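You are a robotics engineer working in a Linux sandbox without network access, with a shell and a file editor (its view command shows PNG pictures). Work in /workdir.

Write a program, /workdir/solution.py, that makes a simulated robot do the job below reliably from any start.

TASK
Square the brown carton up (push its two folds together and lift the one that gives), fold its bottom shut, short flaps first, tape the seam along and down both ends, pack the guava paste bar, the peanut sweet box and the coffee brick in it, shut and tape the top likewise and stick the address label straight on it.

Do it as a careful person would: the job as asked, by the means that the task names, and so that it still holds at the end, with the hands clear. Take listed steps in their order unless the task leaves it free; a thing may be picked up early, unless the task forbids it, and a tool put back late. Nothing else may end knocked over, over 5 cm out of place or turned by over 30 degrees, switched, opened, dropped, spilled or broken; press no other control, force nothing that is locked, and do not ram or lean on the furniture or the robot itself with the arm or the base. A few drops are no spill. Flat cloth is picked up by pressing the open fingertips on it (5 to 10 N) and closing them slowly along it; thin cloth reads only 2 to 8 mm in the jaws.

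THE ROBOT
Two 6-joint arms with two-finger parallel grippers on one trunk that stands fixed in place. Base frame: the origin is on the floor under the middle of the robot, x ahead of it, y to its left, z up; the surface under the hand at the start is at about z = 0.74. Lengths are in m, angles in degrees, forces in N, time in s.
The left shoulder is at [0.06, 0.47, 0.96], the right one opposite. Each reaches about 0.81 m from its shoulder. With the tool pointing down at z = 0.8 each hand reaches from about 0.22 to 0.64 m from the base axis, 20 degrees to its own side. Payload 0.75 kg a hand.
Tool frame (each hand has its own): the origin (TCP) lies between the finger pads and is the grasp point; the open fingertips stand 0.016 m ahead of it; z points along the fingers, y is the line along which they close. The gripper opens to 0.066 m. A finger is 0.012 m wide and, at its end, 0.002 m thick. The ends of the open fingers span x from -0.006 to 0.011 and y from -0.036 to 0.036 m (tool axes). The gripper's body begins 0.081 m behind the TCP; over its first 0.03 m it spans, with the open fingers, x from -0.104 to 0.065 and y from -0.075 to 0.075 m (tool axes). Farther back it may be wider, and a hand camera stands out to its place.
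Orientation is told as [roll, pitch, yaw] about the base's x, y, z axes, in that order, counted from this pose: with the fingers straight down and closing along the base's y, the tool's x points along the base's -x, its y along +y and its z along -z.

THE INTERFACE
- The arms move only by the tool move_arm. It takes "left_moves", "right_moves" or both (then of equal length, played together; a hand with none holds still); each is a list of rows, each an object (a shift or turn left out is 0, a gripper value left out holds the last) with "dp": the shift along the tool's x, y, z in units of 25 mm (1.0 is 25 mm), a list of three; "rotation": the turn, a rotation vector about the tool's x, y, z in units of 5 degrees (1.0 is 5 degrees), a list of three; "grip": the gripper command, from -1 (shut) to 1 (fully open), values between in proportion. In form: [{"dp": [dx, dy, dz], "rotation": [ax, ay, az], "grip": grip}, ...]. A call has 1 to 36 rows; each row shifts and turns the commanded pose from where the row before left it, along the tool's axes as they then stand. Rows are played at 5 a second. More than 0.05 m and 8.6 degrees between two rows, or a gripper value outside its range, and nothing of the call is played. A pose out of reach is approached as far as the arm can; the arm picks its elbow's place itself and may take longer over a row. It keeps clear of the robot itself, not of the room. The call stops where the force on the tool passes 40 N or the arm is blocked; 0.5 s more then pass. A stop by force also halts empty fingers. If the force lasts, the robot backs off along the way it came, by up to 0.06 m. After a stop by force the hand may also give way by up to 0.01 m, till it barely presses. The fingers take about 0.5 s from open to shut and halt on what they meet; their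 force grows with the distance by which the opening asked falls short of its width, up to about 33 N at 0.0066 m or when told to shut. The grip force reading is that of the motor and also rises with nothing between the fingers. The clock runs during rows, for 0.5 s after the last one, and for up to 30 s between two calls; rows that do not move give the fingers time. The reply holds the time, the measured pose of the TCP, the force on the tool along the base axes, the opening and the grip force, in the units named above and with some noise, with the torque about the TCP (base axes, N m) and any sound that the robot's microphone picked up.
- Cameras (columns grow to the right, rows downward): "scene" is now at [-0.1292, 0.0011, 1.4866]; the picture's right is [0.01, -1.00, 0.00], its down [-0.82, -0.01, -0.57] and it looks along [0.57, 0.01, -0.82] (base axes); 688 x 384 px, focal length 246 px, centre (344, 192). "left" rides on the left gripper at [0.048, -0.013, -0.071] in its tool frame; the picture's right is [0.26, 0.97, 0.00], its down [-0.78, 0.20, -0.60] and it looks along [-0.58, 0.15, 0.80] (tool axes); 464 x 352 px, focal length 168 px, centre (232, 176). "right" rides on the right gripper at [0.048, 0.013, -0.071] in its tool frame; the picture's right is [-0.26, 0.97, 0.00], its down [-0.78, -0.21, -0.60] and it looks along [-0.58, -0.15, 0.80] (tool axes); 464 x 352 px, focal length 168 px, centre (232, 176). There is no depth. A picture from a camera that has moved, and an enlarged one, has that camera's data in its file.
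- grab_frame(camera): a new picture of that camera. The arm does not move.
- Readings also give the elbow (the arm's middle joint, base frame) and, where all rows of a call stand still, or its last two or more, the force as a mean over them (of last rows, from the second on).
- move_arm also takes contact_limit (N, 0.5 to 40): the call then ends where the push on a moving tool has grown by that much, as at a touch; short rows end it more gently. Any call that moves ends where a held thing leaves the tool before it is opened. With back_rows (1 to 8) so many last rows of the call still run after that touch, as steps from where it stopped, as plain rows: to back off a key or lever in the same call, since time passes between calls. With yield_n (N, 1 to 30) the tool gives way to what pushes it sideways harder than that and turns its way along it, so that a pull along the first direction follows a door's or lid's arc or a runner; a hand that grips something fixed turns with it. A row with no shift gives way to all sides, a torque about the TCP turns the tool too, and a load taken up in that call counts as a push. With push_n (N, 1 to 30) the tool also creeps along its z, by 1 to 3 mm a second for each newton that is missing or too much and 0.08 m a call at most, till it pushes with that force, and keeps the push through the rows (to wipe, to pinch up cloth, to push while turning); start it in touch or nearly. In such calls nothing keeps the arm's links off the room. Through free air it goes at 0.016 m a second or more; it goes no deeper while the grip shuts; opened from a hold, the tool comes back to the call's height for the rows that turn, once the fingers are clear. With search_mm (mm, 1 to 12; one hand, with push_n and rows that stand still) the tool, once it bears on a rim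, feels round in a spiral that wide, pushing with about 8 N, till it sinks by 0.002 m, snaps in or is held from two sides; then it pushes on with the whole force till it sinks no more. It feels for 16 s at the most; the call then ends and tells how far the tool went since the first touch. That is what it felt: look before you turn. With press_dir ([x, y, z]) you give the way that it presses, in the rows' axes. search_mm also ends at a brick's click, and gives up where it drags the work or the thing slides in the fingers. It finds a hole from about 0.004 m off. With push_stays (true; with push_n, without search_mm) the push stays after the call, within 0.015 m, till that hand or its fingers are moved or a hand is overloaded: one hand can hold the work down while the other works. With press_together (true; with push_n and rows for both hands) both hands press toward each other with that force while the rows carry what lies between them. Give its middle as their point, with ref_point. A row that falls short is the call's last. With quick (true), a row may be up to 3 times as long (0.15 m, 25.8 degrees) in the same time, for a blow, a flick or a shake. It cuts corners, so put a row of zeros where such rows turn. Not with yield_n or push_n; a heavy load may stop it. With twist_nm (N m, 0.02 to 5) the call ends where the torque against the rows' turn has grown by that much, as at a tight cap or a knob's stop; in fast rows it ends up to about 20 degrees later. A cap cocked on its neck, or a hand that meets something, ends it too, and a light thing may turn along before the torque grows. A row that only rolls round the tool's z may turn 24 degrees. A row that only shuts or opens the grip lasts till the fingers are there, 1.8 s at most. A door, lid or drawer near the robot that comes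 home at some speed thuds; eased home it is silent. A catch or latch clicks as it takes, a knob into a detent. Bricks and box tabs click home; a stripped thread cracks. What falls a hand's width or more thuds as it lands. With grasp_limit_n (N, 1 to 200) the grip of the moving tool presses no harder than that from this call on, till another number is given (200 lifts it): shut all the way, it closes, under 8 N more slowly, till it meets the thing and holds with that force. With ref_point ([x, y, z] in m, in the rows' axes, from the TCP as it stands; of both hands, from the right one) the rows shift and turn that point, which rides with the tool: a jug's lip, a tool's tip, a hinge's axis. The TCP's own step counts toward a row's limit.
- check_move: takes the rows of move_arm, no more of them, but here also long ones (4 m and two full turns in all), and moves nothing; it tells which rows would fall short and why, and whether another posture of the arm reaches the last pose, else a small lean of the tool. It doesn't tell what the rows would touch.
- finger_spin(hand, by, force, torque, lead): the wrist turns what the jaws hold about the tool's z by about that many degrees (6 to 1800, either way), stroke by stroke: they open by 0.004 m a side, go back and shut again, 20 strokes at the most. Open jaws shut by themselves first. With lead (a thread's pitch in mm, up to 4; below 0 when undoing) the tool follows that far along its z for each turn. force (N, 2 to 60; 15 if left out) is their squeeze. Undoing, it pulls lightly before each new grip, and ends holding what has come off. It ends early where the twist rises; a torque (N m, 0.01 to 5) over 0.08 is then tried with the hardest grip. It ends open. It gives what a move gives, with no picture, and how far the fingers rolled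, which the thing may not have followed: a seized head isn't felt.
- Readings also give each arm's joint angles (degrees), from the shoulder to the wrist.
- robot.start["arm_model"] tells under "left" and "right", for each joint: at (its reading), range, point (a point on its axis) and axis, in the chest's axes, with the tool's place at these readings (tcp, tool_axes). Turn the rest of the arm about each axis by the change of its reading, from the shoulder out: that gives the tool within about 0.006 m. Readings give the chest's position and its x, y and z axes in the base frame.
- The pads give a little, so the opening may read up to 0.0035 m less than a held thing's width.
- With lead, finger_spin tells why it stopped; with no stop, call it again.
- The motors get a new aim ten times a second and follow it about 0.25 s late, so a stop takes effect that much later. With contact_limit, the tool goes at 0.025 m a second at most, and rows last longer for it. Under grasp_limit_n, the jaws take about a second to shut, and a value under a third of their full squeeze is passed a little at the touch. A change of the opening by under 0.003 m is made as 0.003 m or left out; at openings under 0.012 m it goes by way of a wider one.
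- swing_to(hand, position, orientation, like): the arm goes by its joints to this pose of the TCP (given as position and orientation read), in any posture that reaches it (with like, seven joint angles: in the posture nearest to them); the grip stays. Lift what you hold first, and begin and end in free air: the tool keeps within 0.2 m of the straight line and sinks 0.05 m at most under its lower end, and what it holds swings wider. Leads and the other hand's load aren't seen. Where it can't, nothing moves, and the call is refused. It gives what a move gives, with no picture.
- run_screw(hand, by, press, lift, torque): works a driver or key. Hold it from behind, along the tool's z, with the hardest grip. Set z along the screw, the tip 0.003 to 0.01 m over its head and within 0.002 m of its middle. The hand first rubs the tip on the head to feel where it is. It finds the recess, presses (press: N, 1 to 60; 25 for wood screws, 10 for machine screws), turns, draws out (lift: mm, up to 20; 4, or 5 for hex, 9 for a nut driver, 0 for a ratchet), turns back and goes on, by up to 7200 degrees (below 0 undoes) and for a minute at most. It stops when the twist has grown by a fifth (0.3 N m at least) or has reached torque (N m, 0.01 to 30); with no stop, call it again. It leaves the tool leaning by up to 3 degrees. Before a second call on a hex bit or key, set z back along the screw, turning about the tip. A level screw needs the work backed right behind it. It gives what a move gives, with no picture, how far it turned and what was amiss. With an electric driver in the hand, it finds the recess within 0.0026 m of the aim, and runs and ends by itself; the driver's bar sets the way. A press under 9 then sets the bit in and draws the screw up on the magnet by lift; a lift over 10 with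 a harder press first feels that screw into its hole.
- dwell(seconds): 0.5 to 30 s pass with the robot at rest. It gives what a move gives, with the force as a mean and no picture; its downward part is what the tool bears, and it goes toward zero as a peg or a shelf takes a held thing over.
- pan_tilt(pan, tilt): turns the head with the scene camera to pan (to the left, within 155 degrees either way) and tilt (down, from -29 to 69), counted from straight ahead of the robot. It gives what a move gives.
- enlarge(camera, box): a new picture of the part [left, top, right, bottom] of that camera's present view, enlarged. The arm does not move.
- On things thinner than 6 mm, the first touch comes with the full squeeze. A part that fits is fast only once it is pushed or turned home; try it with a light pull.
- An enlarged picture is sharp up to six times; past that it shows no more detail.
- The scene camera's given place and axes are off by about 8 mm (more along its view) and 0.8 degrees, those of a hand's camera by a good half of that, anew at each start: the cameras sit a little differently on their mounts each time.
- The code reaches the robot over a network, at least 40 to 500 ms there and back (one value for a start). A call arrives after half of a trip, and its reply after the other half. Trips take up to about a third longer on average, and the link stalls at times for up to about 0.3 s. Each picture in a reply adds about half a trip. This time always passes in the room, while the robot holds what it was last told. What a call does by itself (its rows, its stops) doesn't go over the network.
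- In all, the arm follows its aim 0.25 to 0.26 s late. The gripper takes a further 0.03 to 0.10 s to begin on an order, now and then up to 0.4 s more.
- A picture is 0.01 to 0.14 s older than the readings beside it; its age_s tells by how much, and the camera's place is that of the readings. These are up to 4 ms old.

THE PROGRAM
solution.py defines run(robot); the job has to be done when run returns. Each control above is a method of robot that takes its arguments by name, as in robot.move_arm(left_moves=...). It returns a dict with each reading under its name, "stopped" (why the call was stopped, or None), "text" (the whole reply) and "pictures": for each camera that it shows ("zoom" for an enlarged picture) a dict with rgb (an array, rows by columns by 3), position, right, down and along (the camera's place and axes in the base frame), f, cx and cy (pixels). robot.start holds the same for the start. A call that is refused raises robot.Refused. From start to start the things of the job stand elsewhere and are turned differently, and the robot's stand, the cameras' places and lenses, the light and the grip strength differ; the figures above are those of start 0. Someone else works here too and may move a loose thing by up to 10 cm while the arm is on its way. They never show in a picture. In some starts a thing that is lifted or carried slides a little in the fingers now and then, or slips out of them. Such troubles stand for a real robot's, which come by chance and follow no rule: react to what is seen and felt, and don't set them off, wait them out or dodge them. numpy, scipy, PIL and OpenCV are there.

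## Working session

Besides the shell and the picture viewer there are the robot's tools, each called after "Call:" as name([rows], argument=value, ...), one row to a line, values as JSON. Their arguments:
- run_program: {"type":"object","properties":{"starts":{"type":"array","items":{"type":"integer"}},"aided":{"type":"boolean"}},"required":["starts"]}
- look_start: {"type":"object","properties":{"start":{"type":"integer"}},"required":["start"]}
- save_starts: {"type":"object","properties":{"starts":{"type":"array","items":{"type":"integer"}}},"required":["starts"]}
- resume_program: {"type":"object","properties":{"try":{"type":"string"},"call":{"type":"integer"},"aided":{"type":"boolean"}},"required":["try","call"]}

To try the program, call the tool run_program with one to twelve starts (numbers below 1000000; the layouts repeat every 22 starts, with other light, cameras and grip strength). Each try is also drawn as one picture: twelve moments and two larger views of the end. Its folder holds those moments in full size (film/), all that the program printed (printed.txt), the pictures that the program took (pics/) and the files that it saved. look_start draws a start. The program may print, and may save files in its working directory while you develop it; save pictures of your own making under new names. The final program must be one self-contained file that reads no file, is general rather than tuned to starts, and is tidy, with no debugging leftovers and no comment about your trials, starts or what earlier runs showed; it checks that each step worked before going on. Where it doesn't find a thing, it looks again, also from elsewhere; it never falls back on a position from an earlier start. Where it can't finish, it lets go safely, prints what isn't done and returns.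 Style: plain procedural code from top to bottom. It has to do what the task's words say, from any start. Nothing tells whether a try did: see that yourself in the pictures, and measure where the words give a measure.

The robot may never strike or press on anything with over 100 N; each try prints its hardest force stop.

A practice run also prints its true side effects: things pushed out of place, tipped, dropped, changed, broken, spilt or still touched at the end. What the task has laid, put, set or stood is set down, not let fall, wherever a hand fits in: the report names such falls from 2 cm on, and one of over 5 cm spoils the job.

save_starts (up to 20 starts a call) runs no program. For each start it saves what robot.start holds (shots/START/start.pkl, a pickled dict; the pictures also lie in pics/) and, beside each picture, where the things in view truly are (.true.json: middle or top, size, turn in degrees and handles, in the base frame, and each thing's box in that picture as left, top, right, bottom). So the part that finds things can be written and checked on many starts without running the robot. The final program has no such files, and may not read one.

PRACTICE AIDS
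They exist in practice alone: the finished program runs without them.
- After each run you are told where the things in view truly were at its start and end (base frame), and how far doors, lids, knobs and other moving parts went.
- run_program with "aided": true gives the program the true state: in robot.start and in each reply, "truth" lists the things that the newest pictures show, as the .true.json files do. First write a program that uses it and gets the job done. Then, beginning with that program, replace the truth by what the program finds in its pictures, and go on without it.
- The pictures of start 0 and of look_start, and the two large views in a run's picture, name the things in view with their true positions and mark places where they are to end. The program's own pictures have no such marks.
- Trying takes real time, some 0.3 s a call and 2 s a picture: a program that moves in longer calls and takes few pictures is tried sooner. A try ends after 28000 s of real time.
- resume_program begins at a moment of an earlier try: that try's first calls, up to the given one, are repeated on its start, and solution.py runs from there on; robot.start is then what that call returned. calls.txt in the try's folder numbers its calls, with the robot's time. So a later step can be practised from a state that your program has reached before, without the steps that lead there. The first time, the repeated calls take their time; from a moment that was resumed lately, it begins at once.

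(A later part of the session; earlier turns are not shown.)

```bash
cd /workdir/dev; wc -l *.py | tail -80
```

```text
     2 all.py
    84 cal.py
    56 cam.py
   396 core.py
   123 dbg.py
   105 dry.py
    11 e41.py
     7 e42.py
    16 e43.py
    22 e44.py
    11 e45.py
    23 e46.py
     7 e_res.py
     9 e_t.py
   104 flap.py
    36 job.py
    18 k16.py
    26 k18.py
    14 k19.py
    19 k20.py
    20 k21.py
    39 k22.py
    31 k23.py
    20 k24.py
     6 k25.py
     9 k26.py
    14 k27.py
    17 k30.py
    20 k31.py
    17 k32.py
    14 k33.py
    12 k34.py
    16 k35.py
    11 k36.py
    10 k37.py
    21 k38.py
    11 k40.py
     7 k41.py
     7 k42.py
    11 k43.py
    16 k50.py
    26 k51.py
     6 k52.py
     3 k53.py
    17 k54.py
    83 label.py
    11 lay.py
    13 look.py
    13 mont.py
    23 off.py
   117 pack.py
    22 rect.py
    82 see.py
   139 sq.py
   207 tape.py
    97 things.py
   109 turn.py
    59 x1.py
    26 x2.py
  2471 total
```

```bash
cd /workdir/dev; cat core.py
```

```text
import re
from contextlib import suppress
import numpy as np
import cv2
from scipy.optimize import least_squares, minimize
from scipy.spatial.transform import Rotation as Rot

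X, Y, Z = np.eye(3)
DOWN = np.diag([-1.0, 1.0, -1.0])
HANDS = ('left', 'right')
SIDE = {'left': 1, 'right': -1}
SHOULDER = {'left': np.array([0.06, 0.47, 0.96]), 'right': np.array([0.06, -0.47, 0.96])}
TABLE = 0.74
TIP = 0.0155
STIFFNESS = np.array([78.0, 750.0, 700.0, 33.0, 110.0, 8.0])
SENSE = {'left': np.array([-1, 1, 1, -1, 1, -1]), 'right': np.ones(6)}
PARK = (-10, -15, 100, 0, 80, 0)
S = {}


class Trouble(Exception):
    """A step could not be done."""


# ---------------------------------------------------------------- geometry

def V(*a):
    return np.array(a, float)


def unit(v):
    return np.asarray(v, float) / np.linalg.norm(v)


def rot(axis, deg):
    return cv2.Rodrigues(unit(axis) * np.radians(deg))[0]


def turned(v):
    return cv2.Rodrigues(np.radians(v))[0]


def rotvec(R):
    return Rot.from_matrix(R).as_rotvec(degrees=True)


def wrap(a, period=360.0):
    return (a + period / 2) % period - period / 2


def heading(v):
    return np.degrees(np.arctan2(v[1], v[0]))


def along(deg):
    return V(np.cos(np.radians(deg)), np.sin(np.radians(deg)), 0)


def frame(z, y):
    """Tool axes with the fingers along z, closing as nearly as may be along y."""
    z = unit(z)
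    y = unit(y - z * (z @ y))
    return np.stack([np.cross(y, z), y, z], 1)


def aim(azimuth, tilt, roll=0.0):
    """Tool axes with the fingers tilted from straight down toward the azimuth."""
    return rot(Z, azimuth) @ rot(Y, -tilt) @ DOWN @ rot(Z, roll)


def tip(p, R):
    """The pose that puts the middle of the fingertips at p."""
    return p - TIP * R[:, 2], R


def poke(p, azimuth, tilt):
    return tip(p, aim(azimuth, tilt))


def between(a, b, t):
    return a[0] + (b[0] - a[0]) * t, a[1] @ turned(rotvec(a[1].T @ b[1]) * t)


def forward(h, q):
    """Pose of the TCP at the joint angles q."""
    R, p = rot(Z, q[0]) @ rot(Y, q[1]), SHOULDER[h]
    p = p + R @ V(0.06, 0, 0.3)
    R = R @ rot(Y, q[2])
    p = p + 0.3 * R[:, 2]
    R = R @ rot(Z, q[3]) @ rot(Y, q[4]) @ rot(Z, q[5])
    return p + 0.2 * R[:, 2], R


def joints(h, pose, near=np.zeros(6)):
    """Joint angles for a pose, with the wrist in the posture nearest to `near`."""
    p, R = pose
    w = p - 0.2 * R[:, 2] - SHOULDER[h]
    d = np.clip(np.linalg.norm(w), 0.05, 0.6055)
    lift = np.degrees(np.arctan2(np.hypot(w[0], w[1]), w[2]))
    upper = lift - np.degrees(np.arccos((0.0036 + d * d) / (0.61188 * d)))
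    lower = lift + np.degrees(np.arccos((d * d - 0.0036) / (0.6 * d)))
    M = (rot(Z, heading(w)) @ rot(Y, lower)).T @ R
    bend, a = np.degrees(np.arccos(np.clip(M[2, 2], -1, 1))), heading(M[:, 2])
    if abs(wrap(a - near[3])) > 90:
        a, bend = a + 180, -bend
    a = near[3] + wrap(a - near[3])
    roll = heading(((rot(Z, a) @ rot(Y, bend)).T @ M)[:, 0])
    return V(heading(w), upper - 11.31, lower - upper + 11.31, a, bend, near[5] + wrap(roll - near[5]))


def margin(h, pose, near=np.zeros(6)):
    """Degrees that the tightest joint has to spare at a pose."""
    q = joints(h, pose, near)
    return min(103 + SIDE[h] * q[0], 68 - q[1], q[2] - 24, 165 - q[2], 172 - abs(q[3]), 123 - q[4], q[4] + 100, 172 - abs(q[5]))


# ---------------------------------------------------------------- arms

def take(reply):
    if 'left_position' in reply:
        S['r'] = reply
    note(reply)
    return reply


def wait(seconds):
    take(S['robot'].dwell(seconds=seconds))


def told(h):
    """The hand's pose as the motors tell it."""
    r = S['r']
    return V(*r[h + '_position']), Rot.from_euler('xyz', r[h + '_orientation'], degrees=True).as_matrix() @ DOWN


def read_joints(h):
    return joints(h, told(h), np.delete(S['r'][h + '_joint angles'], 2) * SENSE[h]) + S['offset'][h]


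def now(h):
    return forward(h, read_joints(h))


def force(h):
    return V(*S['r'][h + '_force'])


def width(h):
    return S['r'][h + '_gripper_width']


def holds(h, least=0.001, most=0.064):
    return least < width(h) < most and S['r'][h + '_grip_force'] > 5


def torques(h, q, push, point=TIP * Z):
    """Joint torques with which a point that rides with the tool pushes with the given force."""
    R, p, axes, points = np.eye(3), SHOULDER[h], [], []
    for axis, angle, link in zip((Z, Y, Y, Z, Y, Z), q, (0 * Z, V(0.06, 0, 0.3), 0.3 * Z, 0 * Z, 0.2 * Z, point)):
        axes.append(R @ axis)
        points.append(p)
        R = R @ rot(axis, angle)
        p = p + R @ link
    return np.cross(axes, p - np.array(points)) @ push


def give(h, d):
    """How far the fingertips yield along d for each newton."""
    return np.sum(torques(h, S['q'][h], d) ** 2 / STIFFNESS)


def lead(h, q):
    """What the command has to lie beyond the joint angles q, for sag, friction and the push asked."""
    upper, hand = 0.306 * np.sin(np.radians(q[1] + 11.3)), 0.7 * torques(h, q, -Z)
    hand[1] = 0.15 * forward(h, q)[1][:, 2] @ along(q[0])
    drag = V(0.15, 0.52 + 1.6 * max(upper, 0), 0.52, 0.22, 0.27, 0.25)
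    sag = V(0, -0.45 - 3.3 * upper - 1.9 * hand[1], -0.4, -1.6 * hand[3], -0.15 * np.cos(np.radians(q[3])) - 1.6 * hand[4], 0)
    effort = torques(h, q, S['push'][h], S['point'][h]) + torques(h, q, *S['load'][h])
    return drag * S['slip'][h] + sag + S['bias'][h] + np.degrees(effort / STIFFNESS) - S['offset'][h]


def bear(h, weight=0.0, middle=0 * Z, point=TIP * Z):
    """Note what the hand carries, and with which point of that it will push; both in the tool's axes."""
    S['load'][h], S['point'][h] = (weight * Z, middle), point


def adopt(h):
    """Take the place where the hand is for the place where it should be."""
    S['goal'][h], S['q'][h] = now(h), read_joints(h)


def settle(h, push):
    """Start afresh from the readings, knowing only with what force the hand pushes."""
    adopt(h)
    S['push'][h] = push
    S['cmd'][h] = forward(h, S['q'][h] + lead(h, S['q'][h]))[0], S['cmd'][h][1]


def begin(robot):
    S.update(robot=robot, goal={}, q={}, cmd={}, slip={}, bias={}, push={}, point={}, load={}, whole={}, taken={}, drifted=set(HANDS))
    S.update(offset={h: np.zeros(6) for h in HANDS}, mount={c: np.zeros(6) for c in HANDS + ('scene',)})
    take(robot.start)
    for h in HANDS:
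        S['slip'][h], S['bias'][h], S['push'][h] = np.zeros(6), np.zeros(6), np.zeros(3)
        bear(h)
        adopt(h)
        S['cmd'][h] = forward(h, S['q'][h] + lead(h, S['q'][h]))


def commands(paths, push):
    """For each row, the pose to send to each hand, so that it passes its path with the push asked."""
    count = len(next(iter(paths.values())))
    steps = {h: (f - S['push'][h]) / count for h, f in push.items()}
    sent = [{h: S['cmd'][h] for h in paths}]
    for k in range(count):
        row, last = {}, sent[-1]
        for h, path in paths.items():
            q = joints(h, path[k], S['q'][h])
            check_reach(h, path[k], q)
            S['push'][h] = S['push'][h] + steps.get(h, 0)
            S['slip'][h] = np.clip(S['slip'][h] + (q - S['q'][h]) / 0.2, -1, 1)
            S['q'][h], S['goal'][h], row[h] = q, path[k], forward(h, q + lead(h, q))
        n = 1 + int(max(max(np.linalg.norm(row[h][0] - last[h][0]) / 0.048,
                            np.linalg.norm(rotvec(last[h][1].T @ row[h][1])) / 8.4) for h in paths))
        sent += [{h: between(last[h], row[h], (i + 1) / n) for h in paths} for i in range(n)]
    return sent


def play(paths, grips, push=None, **options):
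    """Play poses at five a second, easing over to the push asked."""
    everything = commands(paths, push or {})
    for first in range(0, len(everything) - 1, 36):
        sent, rows = everything[first:first + 37], {}
        for h in paths:
            rows[h + '_moves'] = [{'dp': (a[h][1].T @ (b[h][0] - a[h][0]) / 0.025).tolist(),
                                   'rotation': (rotvec(a[h][1].T @ b[h][1]) / 5).tolist(),
                                   **({'grip': float(grips[h])} if h in grips else {})} for a, b in zip(sent, sent[1:])]
        reply = take(S['robot'].move_arm(**rows, **options))
        S['cmd'].update(sent[-1])
        why = reply['stopped'] or next((key for key in reply if 'out of reach' in key), None)
        if why or 'push_n' in options:
            S['drifted'] |= set(paths)
        if why:
            said(why)
            row = re.search(r'row (\d+)', why)
            for h in paths:
                adopt(h)
                S['push'][h] = np.zeros(3)
                if not reply['stopped']:
                    S['cmd'][h] = forward(h, S['q'][h] + lead(h, S['q'][h]))
                elif row and "row's line" in why:
                    k = min(int(row.group(1)), len(sent) - 1)
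                    (a, _), (b, R) = sent[k - 1][h], sent[k][h]
                    S['cmd'][h] = a + (b - a) * ((told(h)[0] - a) @ (b - a)) / ((b - a) @ (b - a) + 1e-9), R
                else:
                    S['cmd'][h] = told(h)
            raise Trouble('a move was cut short (%s)' % why.split(';')[0])


def move(left=None, right=None, speed=0.18, turn=35, grips=None, hold=0, **options):
    """Move one or both hands in straight lines through a pose or a list of poses."""
    ways = {h: w if isinstance(w, list) else [w] for h, w in zip(HANDS, (left, right)) if w is not None}
    paths, last = {h: [] for h in ways}, dict(S['goal'])
    for k in range(max(len(w) for w in ways.values())):
        goal = {h: w[min(k, len(w) - 1)] for h, w in ways.items()}
        n = max(max(np.linalg.norm(goal[h][0] - last[h][0]) / speed,
                    np.linalg.norm(rotvec(last[h][1].T @ goal[h][1])) / turn) for h in ways)
        n = max(1, int(np.ceil(5 * n - 1e-6)))
        for h in ways:
            paths[h] += [between(last[h], goal[h], (i + 1) / n) for i in range(n)]
        last.update(goal)
    play({h: paths[h] + [last[h]] * hold for h in ways}, grips or {}, **options)


def glide(goal, **options):
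    """Move the arms evenly to these joint angles."""
    rows = 1 + int(max(np.abs((q - S['q'][h]) / (6, 6, 7, 9, 9, 12)).max() for h, q in goal.items()))
    play({h: [forward(h, S['q'][h] + (q - S['q'][h]) * (k + 1) / rows) for k in range(rows)] for h, q in goal.items()}, {}, **options)


def swing(h, pose, near=np.zeros(6), detour=True):
    """Go to a pose by the joints, into the wrist posture nearest to `near`."""
    q = joints(h, pose, near)
    S['slip'][h], S['bias'][h], S['push'][h] = np.clip((q - S['q'][h]) / 0.2, -1, 1), np.zeros(6), np.zeros(3)
    p, R = forward(h, q + lead(h, q))
    try:
        reply = take(S['robot'].swing_to(hand=h, position=p.tolist(), like=np.insert(q * SENSE[h], 2, 0).tolist(),
                                         orientation=Rot.from_matrix(R @ DOWN).as_euler('xyz', degrees=True).tolist()))
    except S['robot'].Refused as refusal:
        if not detour:
            raise Trouble('the %s arm finds no way' % h)
        said('swing refused %s %s %s' % (refusal, S['q'][h].round(), q.round()))
        half = (q + S['q'][h]) / 2 + V(0, -8, -5, 0, 0, 0)
        swing(h, forward(h, half), half, False)
        return swing(h, pose, q, False)
    S['goal'][h], S['q'][h], S['cmd'][h] = pose, q, (p, R)
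    S['drifted'].discard(h)
    if reply['stopped']:
        raise Trouble('the %s arm met something' % h)


def park(*hands):
    """Take the hands up and aside, out of the scene camera's way."""
    for h in hands:
        swing(h, forward(h, PARK * SENSE[h]))


def back(pose, d):
    return pose[0] - d * pose[1][:, 2], pose[1]


def withdraw():
    """Draw the hands back and up from wherever they are, as far as the arms allow, and park them."""
    for h in HANDS:
        if not holds(h):
            bear(h)
        if np.abs(S['q'][h] - PARK * SENSE[h]).max() > 3:
            for way in (-0.06 * S['goal'][h][1][:, 2], 0.08 * Z + 0.04 * unit(SHOULDER[h] - S['goal'][h][0])):
                if S['goal'][h][0][2] < 1.04:
                    with suppress(Trouble):
                        shift(h, way, push=0 * Z)
            park(h)


def put_back(h):
    """Set what the hand holds down where it was taken."""
    (p, R), posture = S['taken'].pop(h)
    withdraw()
    swing(h, (p + 0.15 * Z, R), posture)
    go(h, (p + 0.05 * Z, R), speed=0.08)
    learn(h)
    go(h, (p, R), speed=0.04, hold=1)
    bear(h)
    grip(h, min(width(h) / 0.033 - 0.3, 1))
    go(h, back((p, R), 0.07), speed=0.06)


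def attempt(step, *args):
    """Do a step, beginning it again if it goes wrong."""
    for _ in range(3):
        try:
            return step(*args)
        except Trouble as trouble:
            failed(step, trouble)
            withdraw()
    return step(*args)


def go(h, way, grip=None, push=None, **options):
    move(**{h: way}, grips=None if grip is None else {h: grip}, push=None if push is None else {h: push}, **options)


def shift(h, d, **options):
    go(h, (S['goal'][h][0] + d, S['goal'][h][1]), **options)


def grip(h, value, **options):
    play({h: [S['goal'][h]]}, {h: value}, **options)


def press(h, newtons):
    """Lean on what is under the fingertips, and go on leaning."""
    go(h, S['goal'][h], push_n=newtons, press_dir=list(S['goal'][h][1].T @ -Z), push_stays=True, hold=8)
    settle(h, -newtons * Z)


def learn(*hands):
    """In free air: learn by how much the joints miss their aim, and allow for it from now on."""
    for h in hands:
        p, R = now(h)
        if h in S['drifted']:
            S['drifted'].discard(h)
            S['cmd'][h], p = (S['cmd'][h][0] - lag(h), S['cmd'][h][1]), S['goal'][h][0]
        miss = S['q'][h] - joints(h, (p, R), S['q'][h])
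        if abs(S['q'][h][4]) < 15:
            miss[5], miss[3] = miss[5] + miss[3], 0
        S['bias'][h] = np.clip(S['bias'][h] + miss, -5, 5)


def arrive(*hands, within=0.003):
    """In free air: make good what the hands still miss of their aim."""
    for _ in range(3):
        if max(np.linalg.norm(lag(h)) for h in hands) < within:
            return
        learn(*hands)
        move(**{h: S['goal'][h] for h in hands}, hold=1)


def require(condition, complaint):
    if not condition:
        raise Trouble(complaint)


def lag(h):
    """From where the hand is to where it should be."""
    return S['goal'][h][0] - now(h)[0]
```

```bash
cd /workdir/dev; cat cam.py see.py cal.py things.py
```

```text
# ---------------------------------------------------------------- cameras

def posed(P, offset, mount):
    """The picture with its camera's true place and axes, given the joints' offsets and the cameras' seats on their mounts."""
    camera, q, eye, C = P['told']
    eye, C = eye + C @ mount[camera][:3], C @ turned(mount[camera][3:])
    if camera in HANDS:
        (p, R), (true_p, true_R) = forward(camera, q), forward(camera, q + offset[camera])
        eye, C = true_p + true_R @ R.T @ (eye - p), true_R @ R.T @ C
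    return {**P, 'eye': eye, 'C': C}


def view(P, camera):
    q = read_joints(camera) - S['offset'][camera] if camera in HANDS else None
    return posed({'rgb': np.ascontiguousarray(P['rgb']), 'f': P['f'], 'middle': V(P['cx'], P['cy']) - 0.5,
                  'told': (camera, q, V(*P['position']), np.stack([P['right'], P['down'], P['along']], 1))}, S['offset'], S['mount'])


def project(P, points):
    d = (points - P['eye']) @ P['C']
    return P['middle'] + P['f'] * d[..., :2] / np.maximum(d[..., 2:], 0.01)


def rays(P, pixels):
    return np.insert((pixels - P['middle']) / P['f'], 2, 1, axis=-1) @ P['C'].T


def land(P, pixels, point, normal=Z):
    """Where the rays through some pixels meet a plane."""
    d = rays(P, pixels)
    return P['eye'] + d * ((point - P['eye']) @ normal / (d @ normal))[..., None]


def sample(P, values, points):
    """The values that a map of the picture has along rows of points."""
    return cv2.remap(values, project(P, points).astype('f'), None, cv2.INTER_LINEAR)


def picture(camera):
    P = view(take(S['robot'].grab_frame(camera=camera))['pictures'][camera], camera)
    S['whole'][camera] = P, now(camera) if camera in HANDS else None
    return P


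def close_up(point, span, camera='scene'):
    """An enlarged picture of what lies round a point, about `span` metres wide."""
    P, pose = S['whole'][camera]
    if camera in HANDS:
        p, R = now(camera)
        point = pose[0] + pose[1] @ R.T @ (point - p)
    size = V(*P['rgb'].shape[1::-1])
    half = size / 2 * min(1, P['f'] * span / np.linalg.norm(point - P['eye']) / size[0])
    c = np.clip(project(P, point), half, size - half)
    return view(take(S['robot'].enlarge(camera=camera, box=[*map(float, c - half), *map(float, c + half)]))['pictures']['zoom'], camera)


# ---------------------------------------------------------------- finding things

def colours(P):
    """For each colour of interest, a map that is 1 where it shows, -1 where it does not, and 0 where it may be hidden."""
    hue, sat, val = cv2.split(cv2.cvtColor(cv2.GaussianBlur(P['rgb'].astype('f') / 255, (0, 0), 0.8), cv2.COLOR_RGB2HSV))
    warm, red, green = (hue > 17) & (hue < 50), (hue < 10) | (hue > 335), (hue > 60) & (hue < 175)
    shows = {'brown': warm & (sat > 0.3) & (sat <= 0.7), 'orange': warm & (sat > 0.7), 'amber': warm & (sat > 0.4),
             'white': (sat < 0.12) & (val > 0.55), 'red': red & (sat > 0.45), 'green': green & (sat > 0.3)}
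    hidden = (val < 0.09) | (val < 0.45) & (sat * val < 0.05)
    result = {name: np.where(cv2.morphologyEx(mask.astype(np.uint8), cv2.MORPH_CLOSE, np.ones((7, 7))), 1.0, -1.0) for name, mask in shows.items()}
    result['brown'][shows['orange'] | shows['red'] | shows['green'] | shows['white']] = 0
    for name, tint in (('red', red | (hue > 290)), ('orange', warm & (val > 0.75)), ('green', green)):
        result[name][(result[name] < 0) & (tint | shows['white'])] = 0
    return {name: (values * ~hidden).astype('f') for name, values in result.items()}


def block(low, high):
    return V(*[(x, y, z) for x in (low[0], high[0]) for y in (low[1], high[1]) for z in (low[2], high[2])])


def drum(x, y, radius, *heights):
    return V(*[V(x, y, z) + radius * along(a) for z in heights for a in range(0, 360, 12)])


def placed(parts, p, R):
    return [(colour, p + points @ R.T) for colour, points in parts]


def paint(P, parts):
    """Where each colour of a thing should show. Its parts are convex, and later ones cover earlier ones."""
    canvas, names = np.zeros(P['rgb'].shape[:2], np.uint8), sorted({colour for colour, _ in parts})
    for colour, points in parts:
        outline = cv2.convexHull(np.clip(16 * project(P, points), -1e5, 1e5).astype(np.int32))
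        cv2.fillConvexPoly(canvas, outline, 1 + names.index(colour), shift=4)
    return {colour: cv2.inRange(canvas, 1 + k, 1 + k) for k, colour in enumerate(names)}


def maps(P):
    if 'maps' not in P:
        P['maps'] = colours(P)
    return P['maps']


def support(P, parts):
    """Pixels that bear a thing out, less those that speak against it."""
    return sum(cv2.mean(maps(P)[colour], mask)[0] * cv2.countNonZero(mask) for colour, mask in paint(P, parts).items())


def shares(pictures, parts):
    """How much of a thing is in sight, how much of that has the thing's colour, and how much of what lies round it."""
    inside, around = [], []
    for P in pictures:
        for colour, mask in paint(P, parts).items():
            inside.append(maps(P)[colour][mask > 0])
            around.append(maps(P)[colour][cv2.dilate(mask, np.ones((25, 25))) > cv2.dilate(mask, np.ones((9, 9)))])
    inside, around = np.concatenate(inside), np.concatenate(around)
    return np.count_nonzero(inside) / (len(inside) + 1), *(np.sum(v > 0) / (np.count_nonzero(v) + 1) for v in (inside, around))


def fit(pictures, shape, guess, steps, trust=0.0):
    """The figures with which a shape covers its colours best; `trust` holds them to the guess."""
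    def misfit(x):
        return trust * x @ x - sum(support(P, shape(*(guess + x * steps))) for P in pictures)
    x = np.zeros(len(steps))
    for size in (1, -0.4, 0.15):
        simplex = x + size * np.eye(len(x) + 1, len(x), -1)
        x = minimize(misfit, x, method='Nelder-Mead', options={'initial_simplex': simplex, 'xatol': 0.01, 'fatol': 5}).x
    return guess + x * steps


def search(P, shape, turns, side):
    """The best of these turns and the best place for a thing, trying each patch of its colour on that side of the table."""
    colour = shape(0, 0, *turns[0])[-1][0]
    _, _, stats, patches = cv2.connectedComponentsWithStats((maps(P)[colour] > 0).astype(np.uint8))
    guesses = []
    for turn in turns:
        middle = shape(0, 0, *turn)[-1][1].mean(0)
        guesses += [V(*(p - middle)[:2], *turn) for p in land(P, patches[1:][stats[1:, 4] > 40], middle)
                    if 0.2 < p[0] < 0.85 and abs(p[1]) < 0.65 and side * p[1] >= 0]
    return guesses and [max(guesses, key=lambda g: support(P, shape(*g)))]


# ---------------------------------------------------------------- calibration on the leaflet

LEAFLET, FACING = V(0.76, 0, 0.87), V(0.87, 0, -0.5)
VIEWS = [(-5, -5, 135, 100, 50, -20), (-5, 5, 130, 90, 70, -130), (45, 20, 55, -25, 85, -135), (55, -10, 125, -70, 50, -100),
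         (55, -10, 125, -80, 35, -30), (52, 20, 110, -90, 50, 115), (35, 15, 50, 20, 75, 135)]


def grey(P):
    return cv2.cvtColor(P['rgb'], cv2.COLOR_RGB2GRAY)


def warp(image, H, size):
    return cv2.warpPerspective(image, H, size, flags=cv2.INTER_CUBIC | cv2.WARP_INVERSE_MAP)


def detail(image):
    image = np.log(image.astype('f') + 20)
    return np.clip(128 + 220 * (cv2.GaussianBlur(image, (0, 0), 1.3) - cv2.GaussianBlur(image, (0, 0), 6)), 0, 255).astype(np.uint8)


def same_print(A, B):
    """Pixels of two pictures that show the same points of the leaflet, or None."""
    a, b, size = grey(A), grey(B), A['rgb'].shape[1::-1]
    square = V((0, 0), (1, 0), (0, 1), (1, 1)) * 200 + 100
    H = cv2.findHomography(square + 150, project(B, land(A, square, LEAFLET, FACING)))[0]
    sift = cv2.SIFT_create()
    ka, da = sift.detectAndCompute(cv2.GaussianBlur(a, (0, 0), 1), None)
    kb, db = sift.detectAndCompute(warp(b, H, (size[0] + 300, size[1] + 300)), None)
    if min(len(ka), len(kb)) < 20:
        return None
    good = [m for m, other in cv2.BFMatcher().knnMatch(da, db, k=2) if m.distance < 0.8 * other.distance]
    pa, pb = V(*[ka[m.queryIdx].pt for m in good]), V(*[kb[m.trainIdx].pt for m in good])
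    corners = cv2.goodFeaturesToTrack(detail(a), 250, 0.05, 10, blockSize=9)
    clear = cv2.erode((cv2.medianBlur(b, 11) > 35).astype(np.uint8), np.ones((5, 5)), borderValue=0)
    for tolerance in (3, 1, 1):
        G, fits = cv2.findHomography(pa, pb, cv2.RANSAC, tolerance) if len(pa) > 20 else (None, None)
        if G is None or fits.sum() < 20:
            return None
        found = pa[fits[:, 0] > 0], cv2.perspectiveTransform(pb[fits[:, 0] > 0][None], H)[0]
        H = H @ G
        free = cv2.erode(warp(clear, H, size), np.ones((25, 25)))[tuple(corners[:, 0, ::-1].astype(int).T)] > 0
        moved, tracked, error = cv2.calcOpticalFlowPyrLK(detail(a), detail(warp(b, H, size)), corners, None, maxLevel=1)
        keep = free & (tracked[:, 0] > 0) & (error[:, 0] < 22)
        pa, pb = corners[keep, 0], moved[keep, 0]
    return found


def adjust(sightings):
    """Find the joint offsets and camera seats with which all pairs of pictures agree. Returns the miss in pixels."""
    spread = np.r_[[0.008, 0.008, 0.015, 0.8, 0.8, 0.8], [0.2, 30, 30], [2, 0.5, 0.5, 4, 3, 3, 0.004, 0.004, 0.006, 0.5, 0.5, 0.5] * 2]
    def unpack(x):
        scene, sheet, *arms = np.split(x * spread, (6, 9, 15, 21, 27))
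        return sheet, dict(zip(HANDS, arms[::2])), dict(zip(HANDS, arms[1::2]), scene=scene)
    def misses(x):
        sheet, *errors = unpack(x)
        plane = LEAFLET + sheet[0] * X, turned(V(0, *sheet[1:])) @ FACING
        return np.concatenate([(project(posed(B, *errors), land(posed(A, *errors), a, *plane)) - b).ravel() * 4 / np.sqrt(len(a))
                               for A, B, a, b in sightings])
    x = np.zeros(len(spread))
    for loss in ('linear', 'soft_l1'):
        x = least_squares(lambda x: np.r_[misses(x), x], x, loss=loss, max_nfev=30).x
    _, S['offset'], S['mount'] = unpack(x)
    return np.median(np.abs(misses(x)))


def calibrate():
    """Learn where the hands and cameras truly are, by looking at the leaflet from many postures."""
    take(S['robot'].pan_tilt(pan=0, tilt=45))
    park(*HANDS)
    for camera in S['mount']:
        picture(camera)
    reference, sightings = close_up(LEAFLET, 0.76), []
    for q in VIEWS:
        glide({h: q * SENSE[h] for h in HANDS})
        wait(0.5)
        for P in [close_up(LEAFLET, 0.7, h) for h in HANDS]:
            pair = same_print(reference, P)
            if pair:
                sightings.append((reference, P, *pair))
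    glide({h: PARK * SENSE[h] for h in HANDS})
    require(len(sightings) >= 6 and adjust(sightings) < 0.5, 'the cameras do not agree about the leaflet'); calibrated(sightings)
    park(*HANDS)


# ---------------------------------------------------------------- the things' shapes

GOODS = {'guava paste bar': ('red', V(0.11, 0.055, 0.038), 3.0), 'peanut sweet box': ('orange', V(0.125, 0.056, 0.038), 1.6),
         'coffee brick': ('green', V(0.13, 0.057, 0.042), 2.0)}
GUN = [('orange', drum(0.0355, 0.011, 0.052, -0.024, 0.024)), ('red', drum(0.0355, 0.011, 0.036, 0.026)),
       ('red', block((-0.153, -0.0268, -0.014), (-0.025, -0.0078, 0.014)))]
BAND = [('amber', np.r_[drum(0.1415, -0.0505, 0.0125, -0.024, 0.024), drum(0.087, 0.015, 0, -0.024, 0.024)])]
LABEL = [('white', block((-0.057, -0.038, 0), (0.057, 0.038, 0)))]
INVERTED, UPRIGHT, GUN_LEVEL, FEEDER = 0.187, 0.1025, 0.769, 0.815


def flat_on(parts, z):
    """A shape for fit(): the parts, lying level at the height z."""
    return lambda x, y, yaw: placed(parts, V(x, y, z), rot(Z, yaw))


def ware(name):
    colour, size, _ = GOODS[name]
    return flat_on([(colour, block(-size / 2, size / 2))], TABLE + size[2] / 2)


def tube(x, y, yaw, angle=2):
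    """The carton lying on its front wall, whose middle is at x, y, with the side walls raised by the angle."""
    up = 0.17 * rot(X, -angle) @ -Y
    ring = [V(0, e, z) + k * up for e in (-0.1225, 0.1225) for k in (0, 1) for z in (0.001, 0.007)]
    return placed([('brown', V(*[p + u * X for p in ring for u in (-0.135, 0.135)]))], V(x, y, TABLE), rot(Z, yaw))


def carton(rim, short, near, far):
    """The standing carton, with its short flaps and its near and far long flap bent in by these angles."""
    parts = []
    for s, long in ((-1, near), (1, far)):
        parts.append(block((-0.082, -0.002, 0), (0.082, 0.002, 0.085)) @ rot(X, s * short).T + V(0, s * 0.1215, rim - 0.003))
        parts.append(block((-0.002, -0.118, 0), (0.002, 0.118, 0.085)) @ rot(Y, -s * long).T + V(s * 0.0865, 0, rim))
    parts.append(block((-0.0885, -0.1235, 0), (0.0885, 0.1235, rim)))
    return flat_on([('brown', points) for points in parts], TABLE)


def confirm(shape, guess, span, camera='scene', trust=0.0):
    """The figures of a thing that should be near the guess, from an enlarged picture; None if it isn't there."""
    P = close_up(shape(*guess)[-1][1].mean(0), span, camera)
    x = fit([P], shape, guess, V(0.008, 0.008, 4, 8)[:len(guess)], trust)
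    visible, coloured, spilt = shares([P], shape(*x)); seen(P, shape, guess, x, camera, visible, coloured, spilt)
    sure = coloured > 0.92 and spilt < 0.4 if shape(*x)[0][0] == 'brown' else coloured > 0.77
    return x if visible > 0.4 and sure else None


def find(what, shape, turns, side, span):
    """Look for a thing on the table: with the head, and failing that with the hands from several places."""
    spots = [(x, s * y) for x, y in ((0.36, 0.35), (0.46, 0.45), (0.34, 0.2), (0.3, 0.55)) for s in ([side] if side else (1, -1))]
    for spot in [None, None] + spots:
        camera = 'scene'
        if spot:
            camera = HANDS[spot[1] < 0]
            swing(camera, (V(*spot, 1.08), DOWN))
            wait(0.5)
        for guess in search(picture(camera), shape, [np.atleast_1d(turn) for turn in turns], side):
            x = confirm(shape, guess, span, camera)
            x = x if x is None else confirm(shape, x, span, camera)
            if x is not None:
                return x
        withdraw()
    raise Trouble('the %s is nowhere to be seen' % what)


def find_ware(name):
    return find(name, ware(name), range(0, 180, 15), 1, 0.4)


def find_gun():
    return find('tape gun', flat_on(GUN, GUN_LEVEL), range(-180, 180, 10), -1, 0.7)


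def standing(x, y, yaw, shut=0):
    """The standing carton, as far as it has been folded, or with its long flaps as far in as `shut`."""
    return carton(S['rim'], S['short'], max(S['near'], shut), max(S['far'], shut))(x, y, yaw)


def find_carton():
    """The middle and turn of the standing carton."""
    x = confirm(standing, S['carton'], 0.8)
    if x is None:
        x = find('carton', standing, [(S['carton'][2] + turn, shut) for turn in range(-45, 46, 15) for shut in (0, 52, 90)], 0, 0.8)
        if x[3] > 35:
            S['near'] = S['far'] = max(S['far'], min(x[3], 90))
    S['carton'] = x[:3]
    return V(*x[:2], TABLE), x[2]


def stays(shape, x, span, camera='scene'):
    """Make sure, with the hands close to a thing, that it has not been moved. Returns where it is seen."""
    again = confirm(shape, x, span, camera, trust=400)
    if again is None or np.linalg.norm((again - x)[:2]) > 0.015 or abs(again[2] - x[2]) > 6:
        raise Trouble('something was moved while the hand was on its way')
    return again
```

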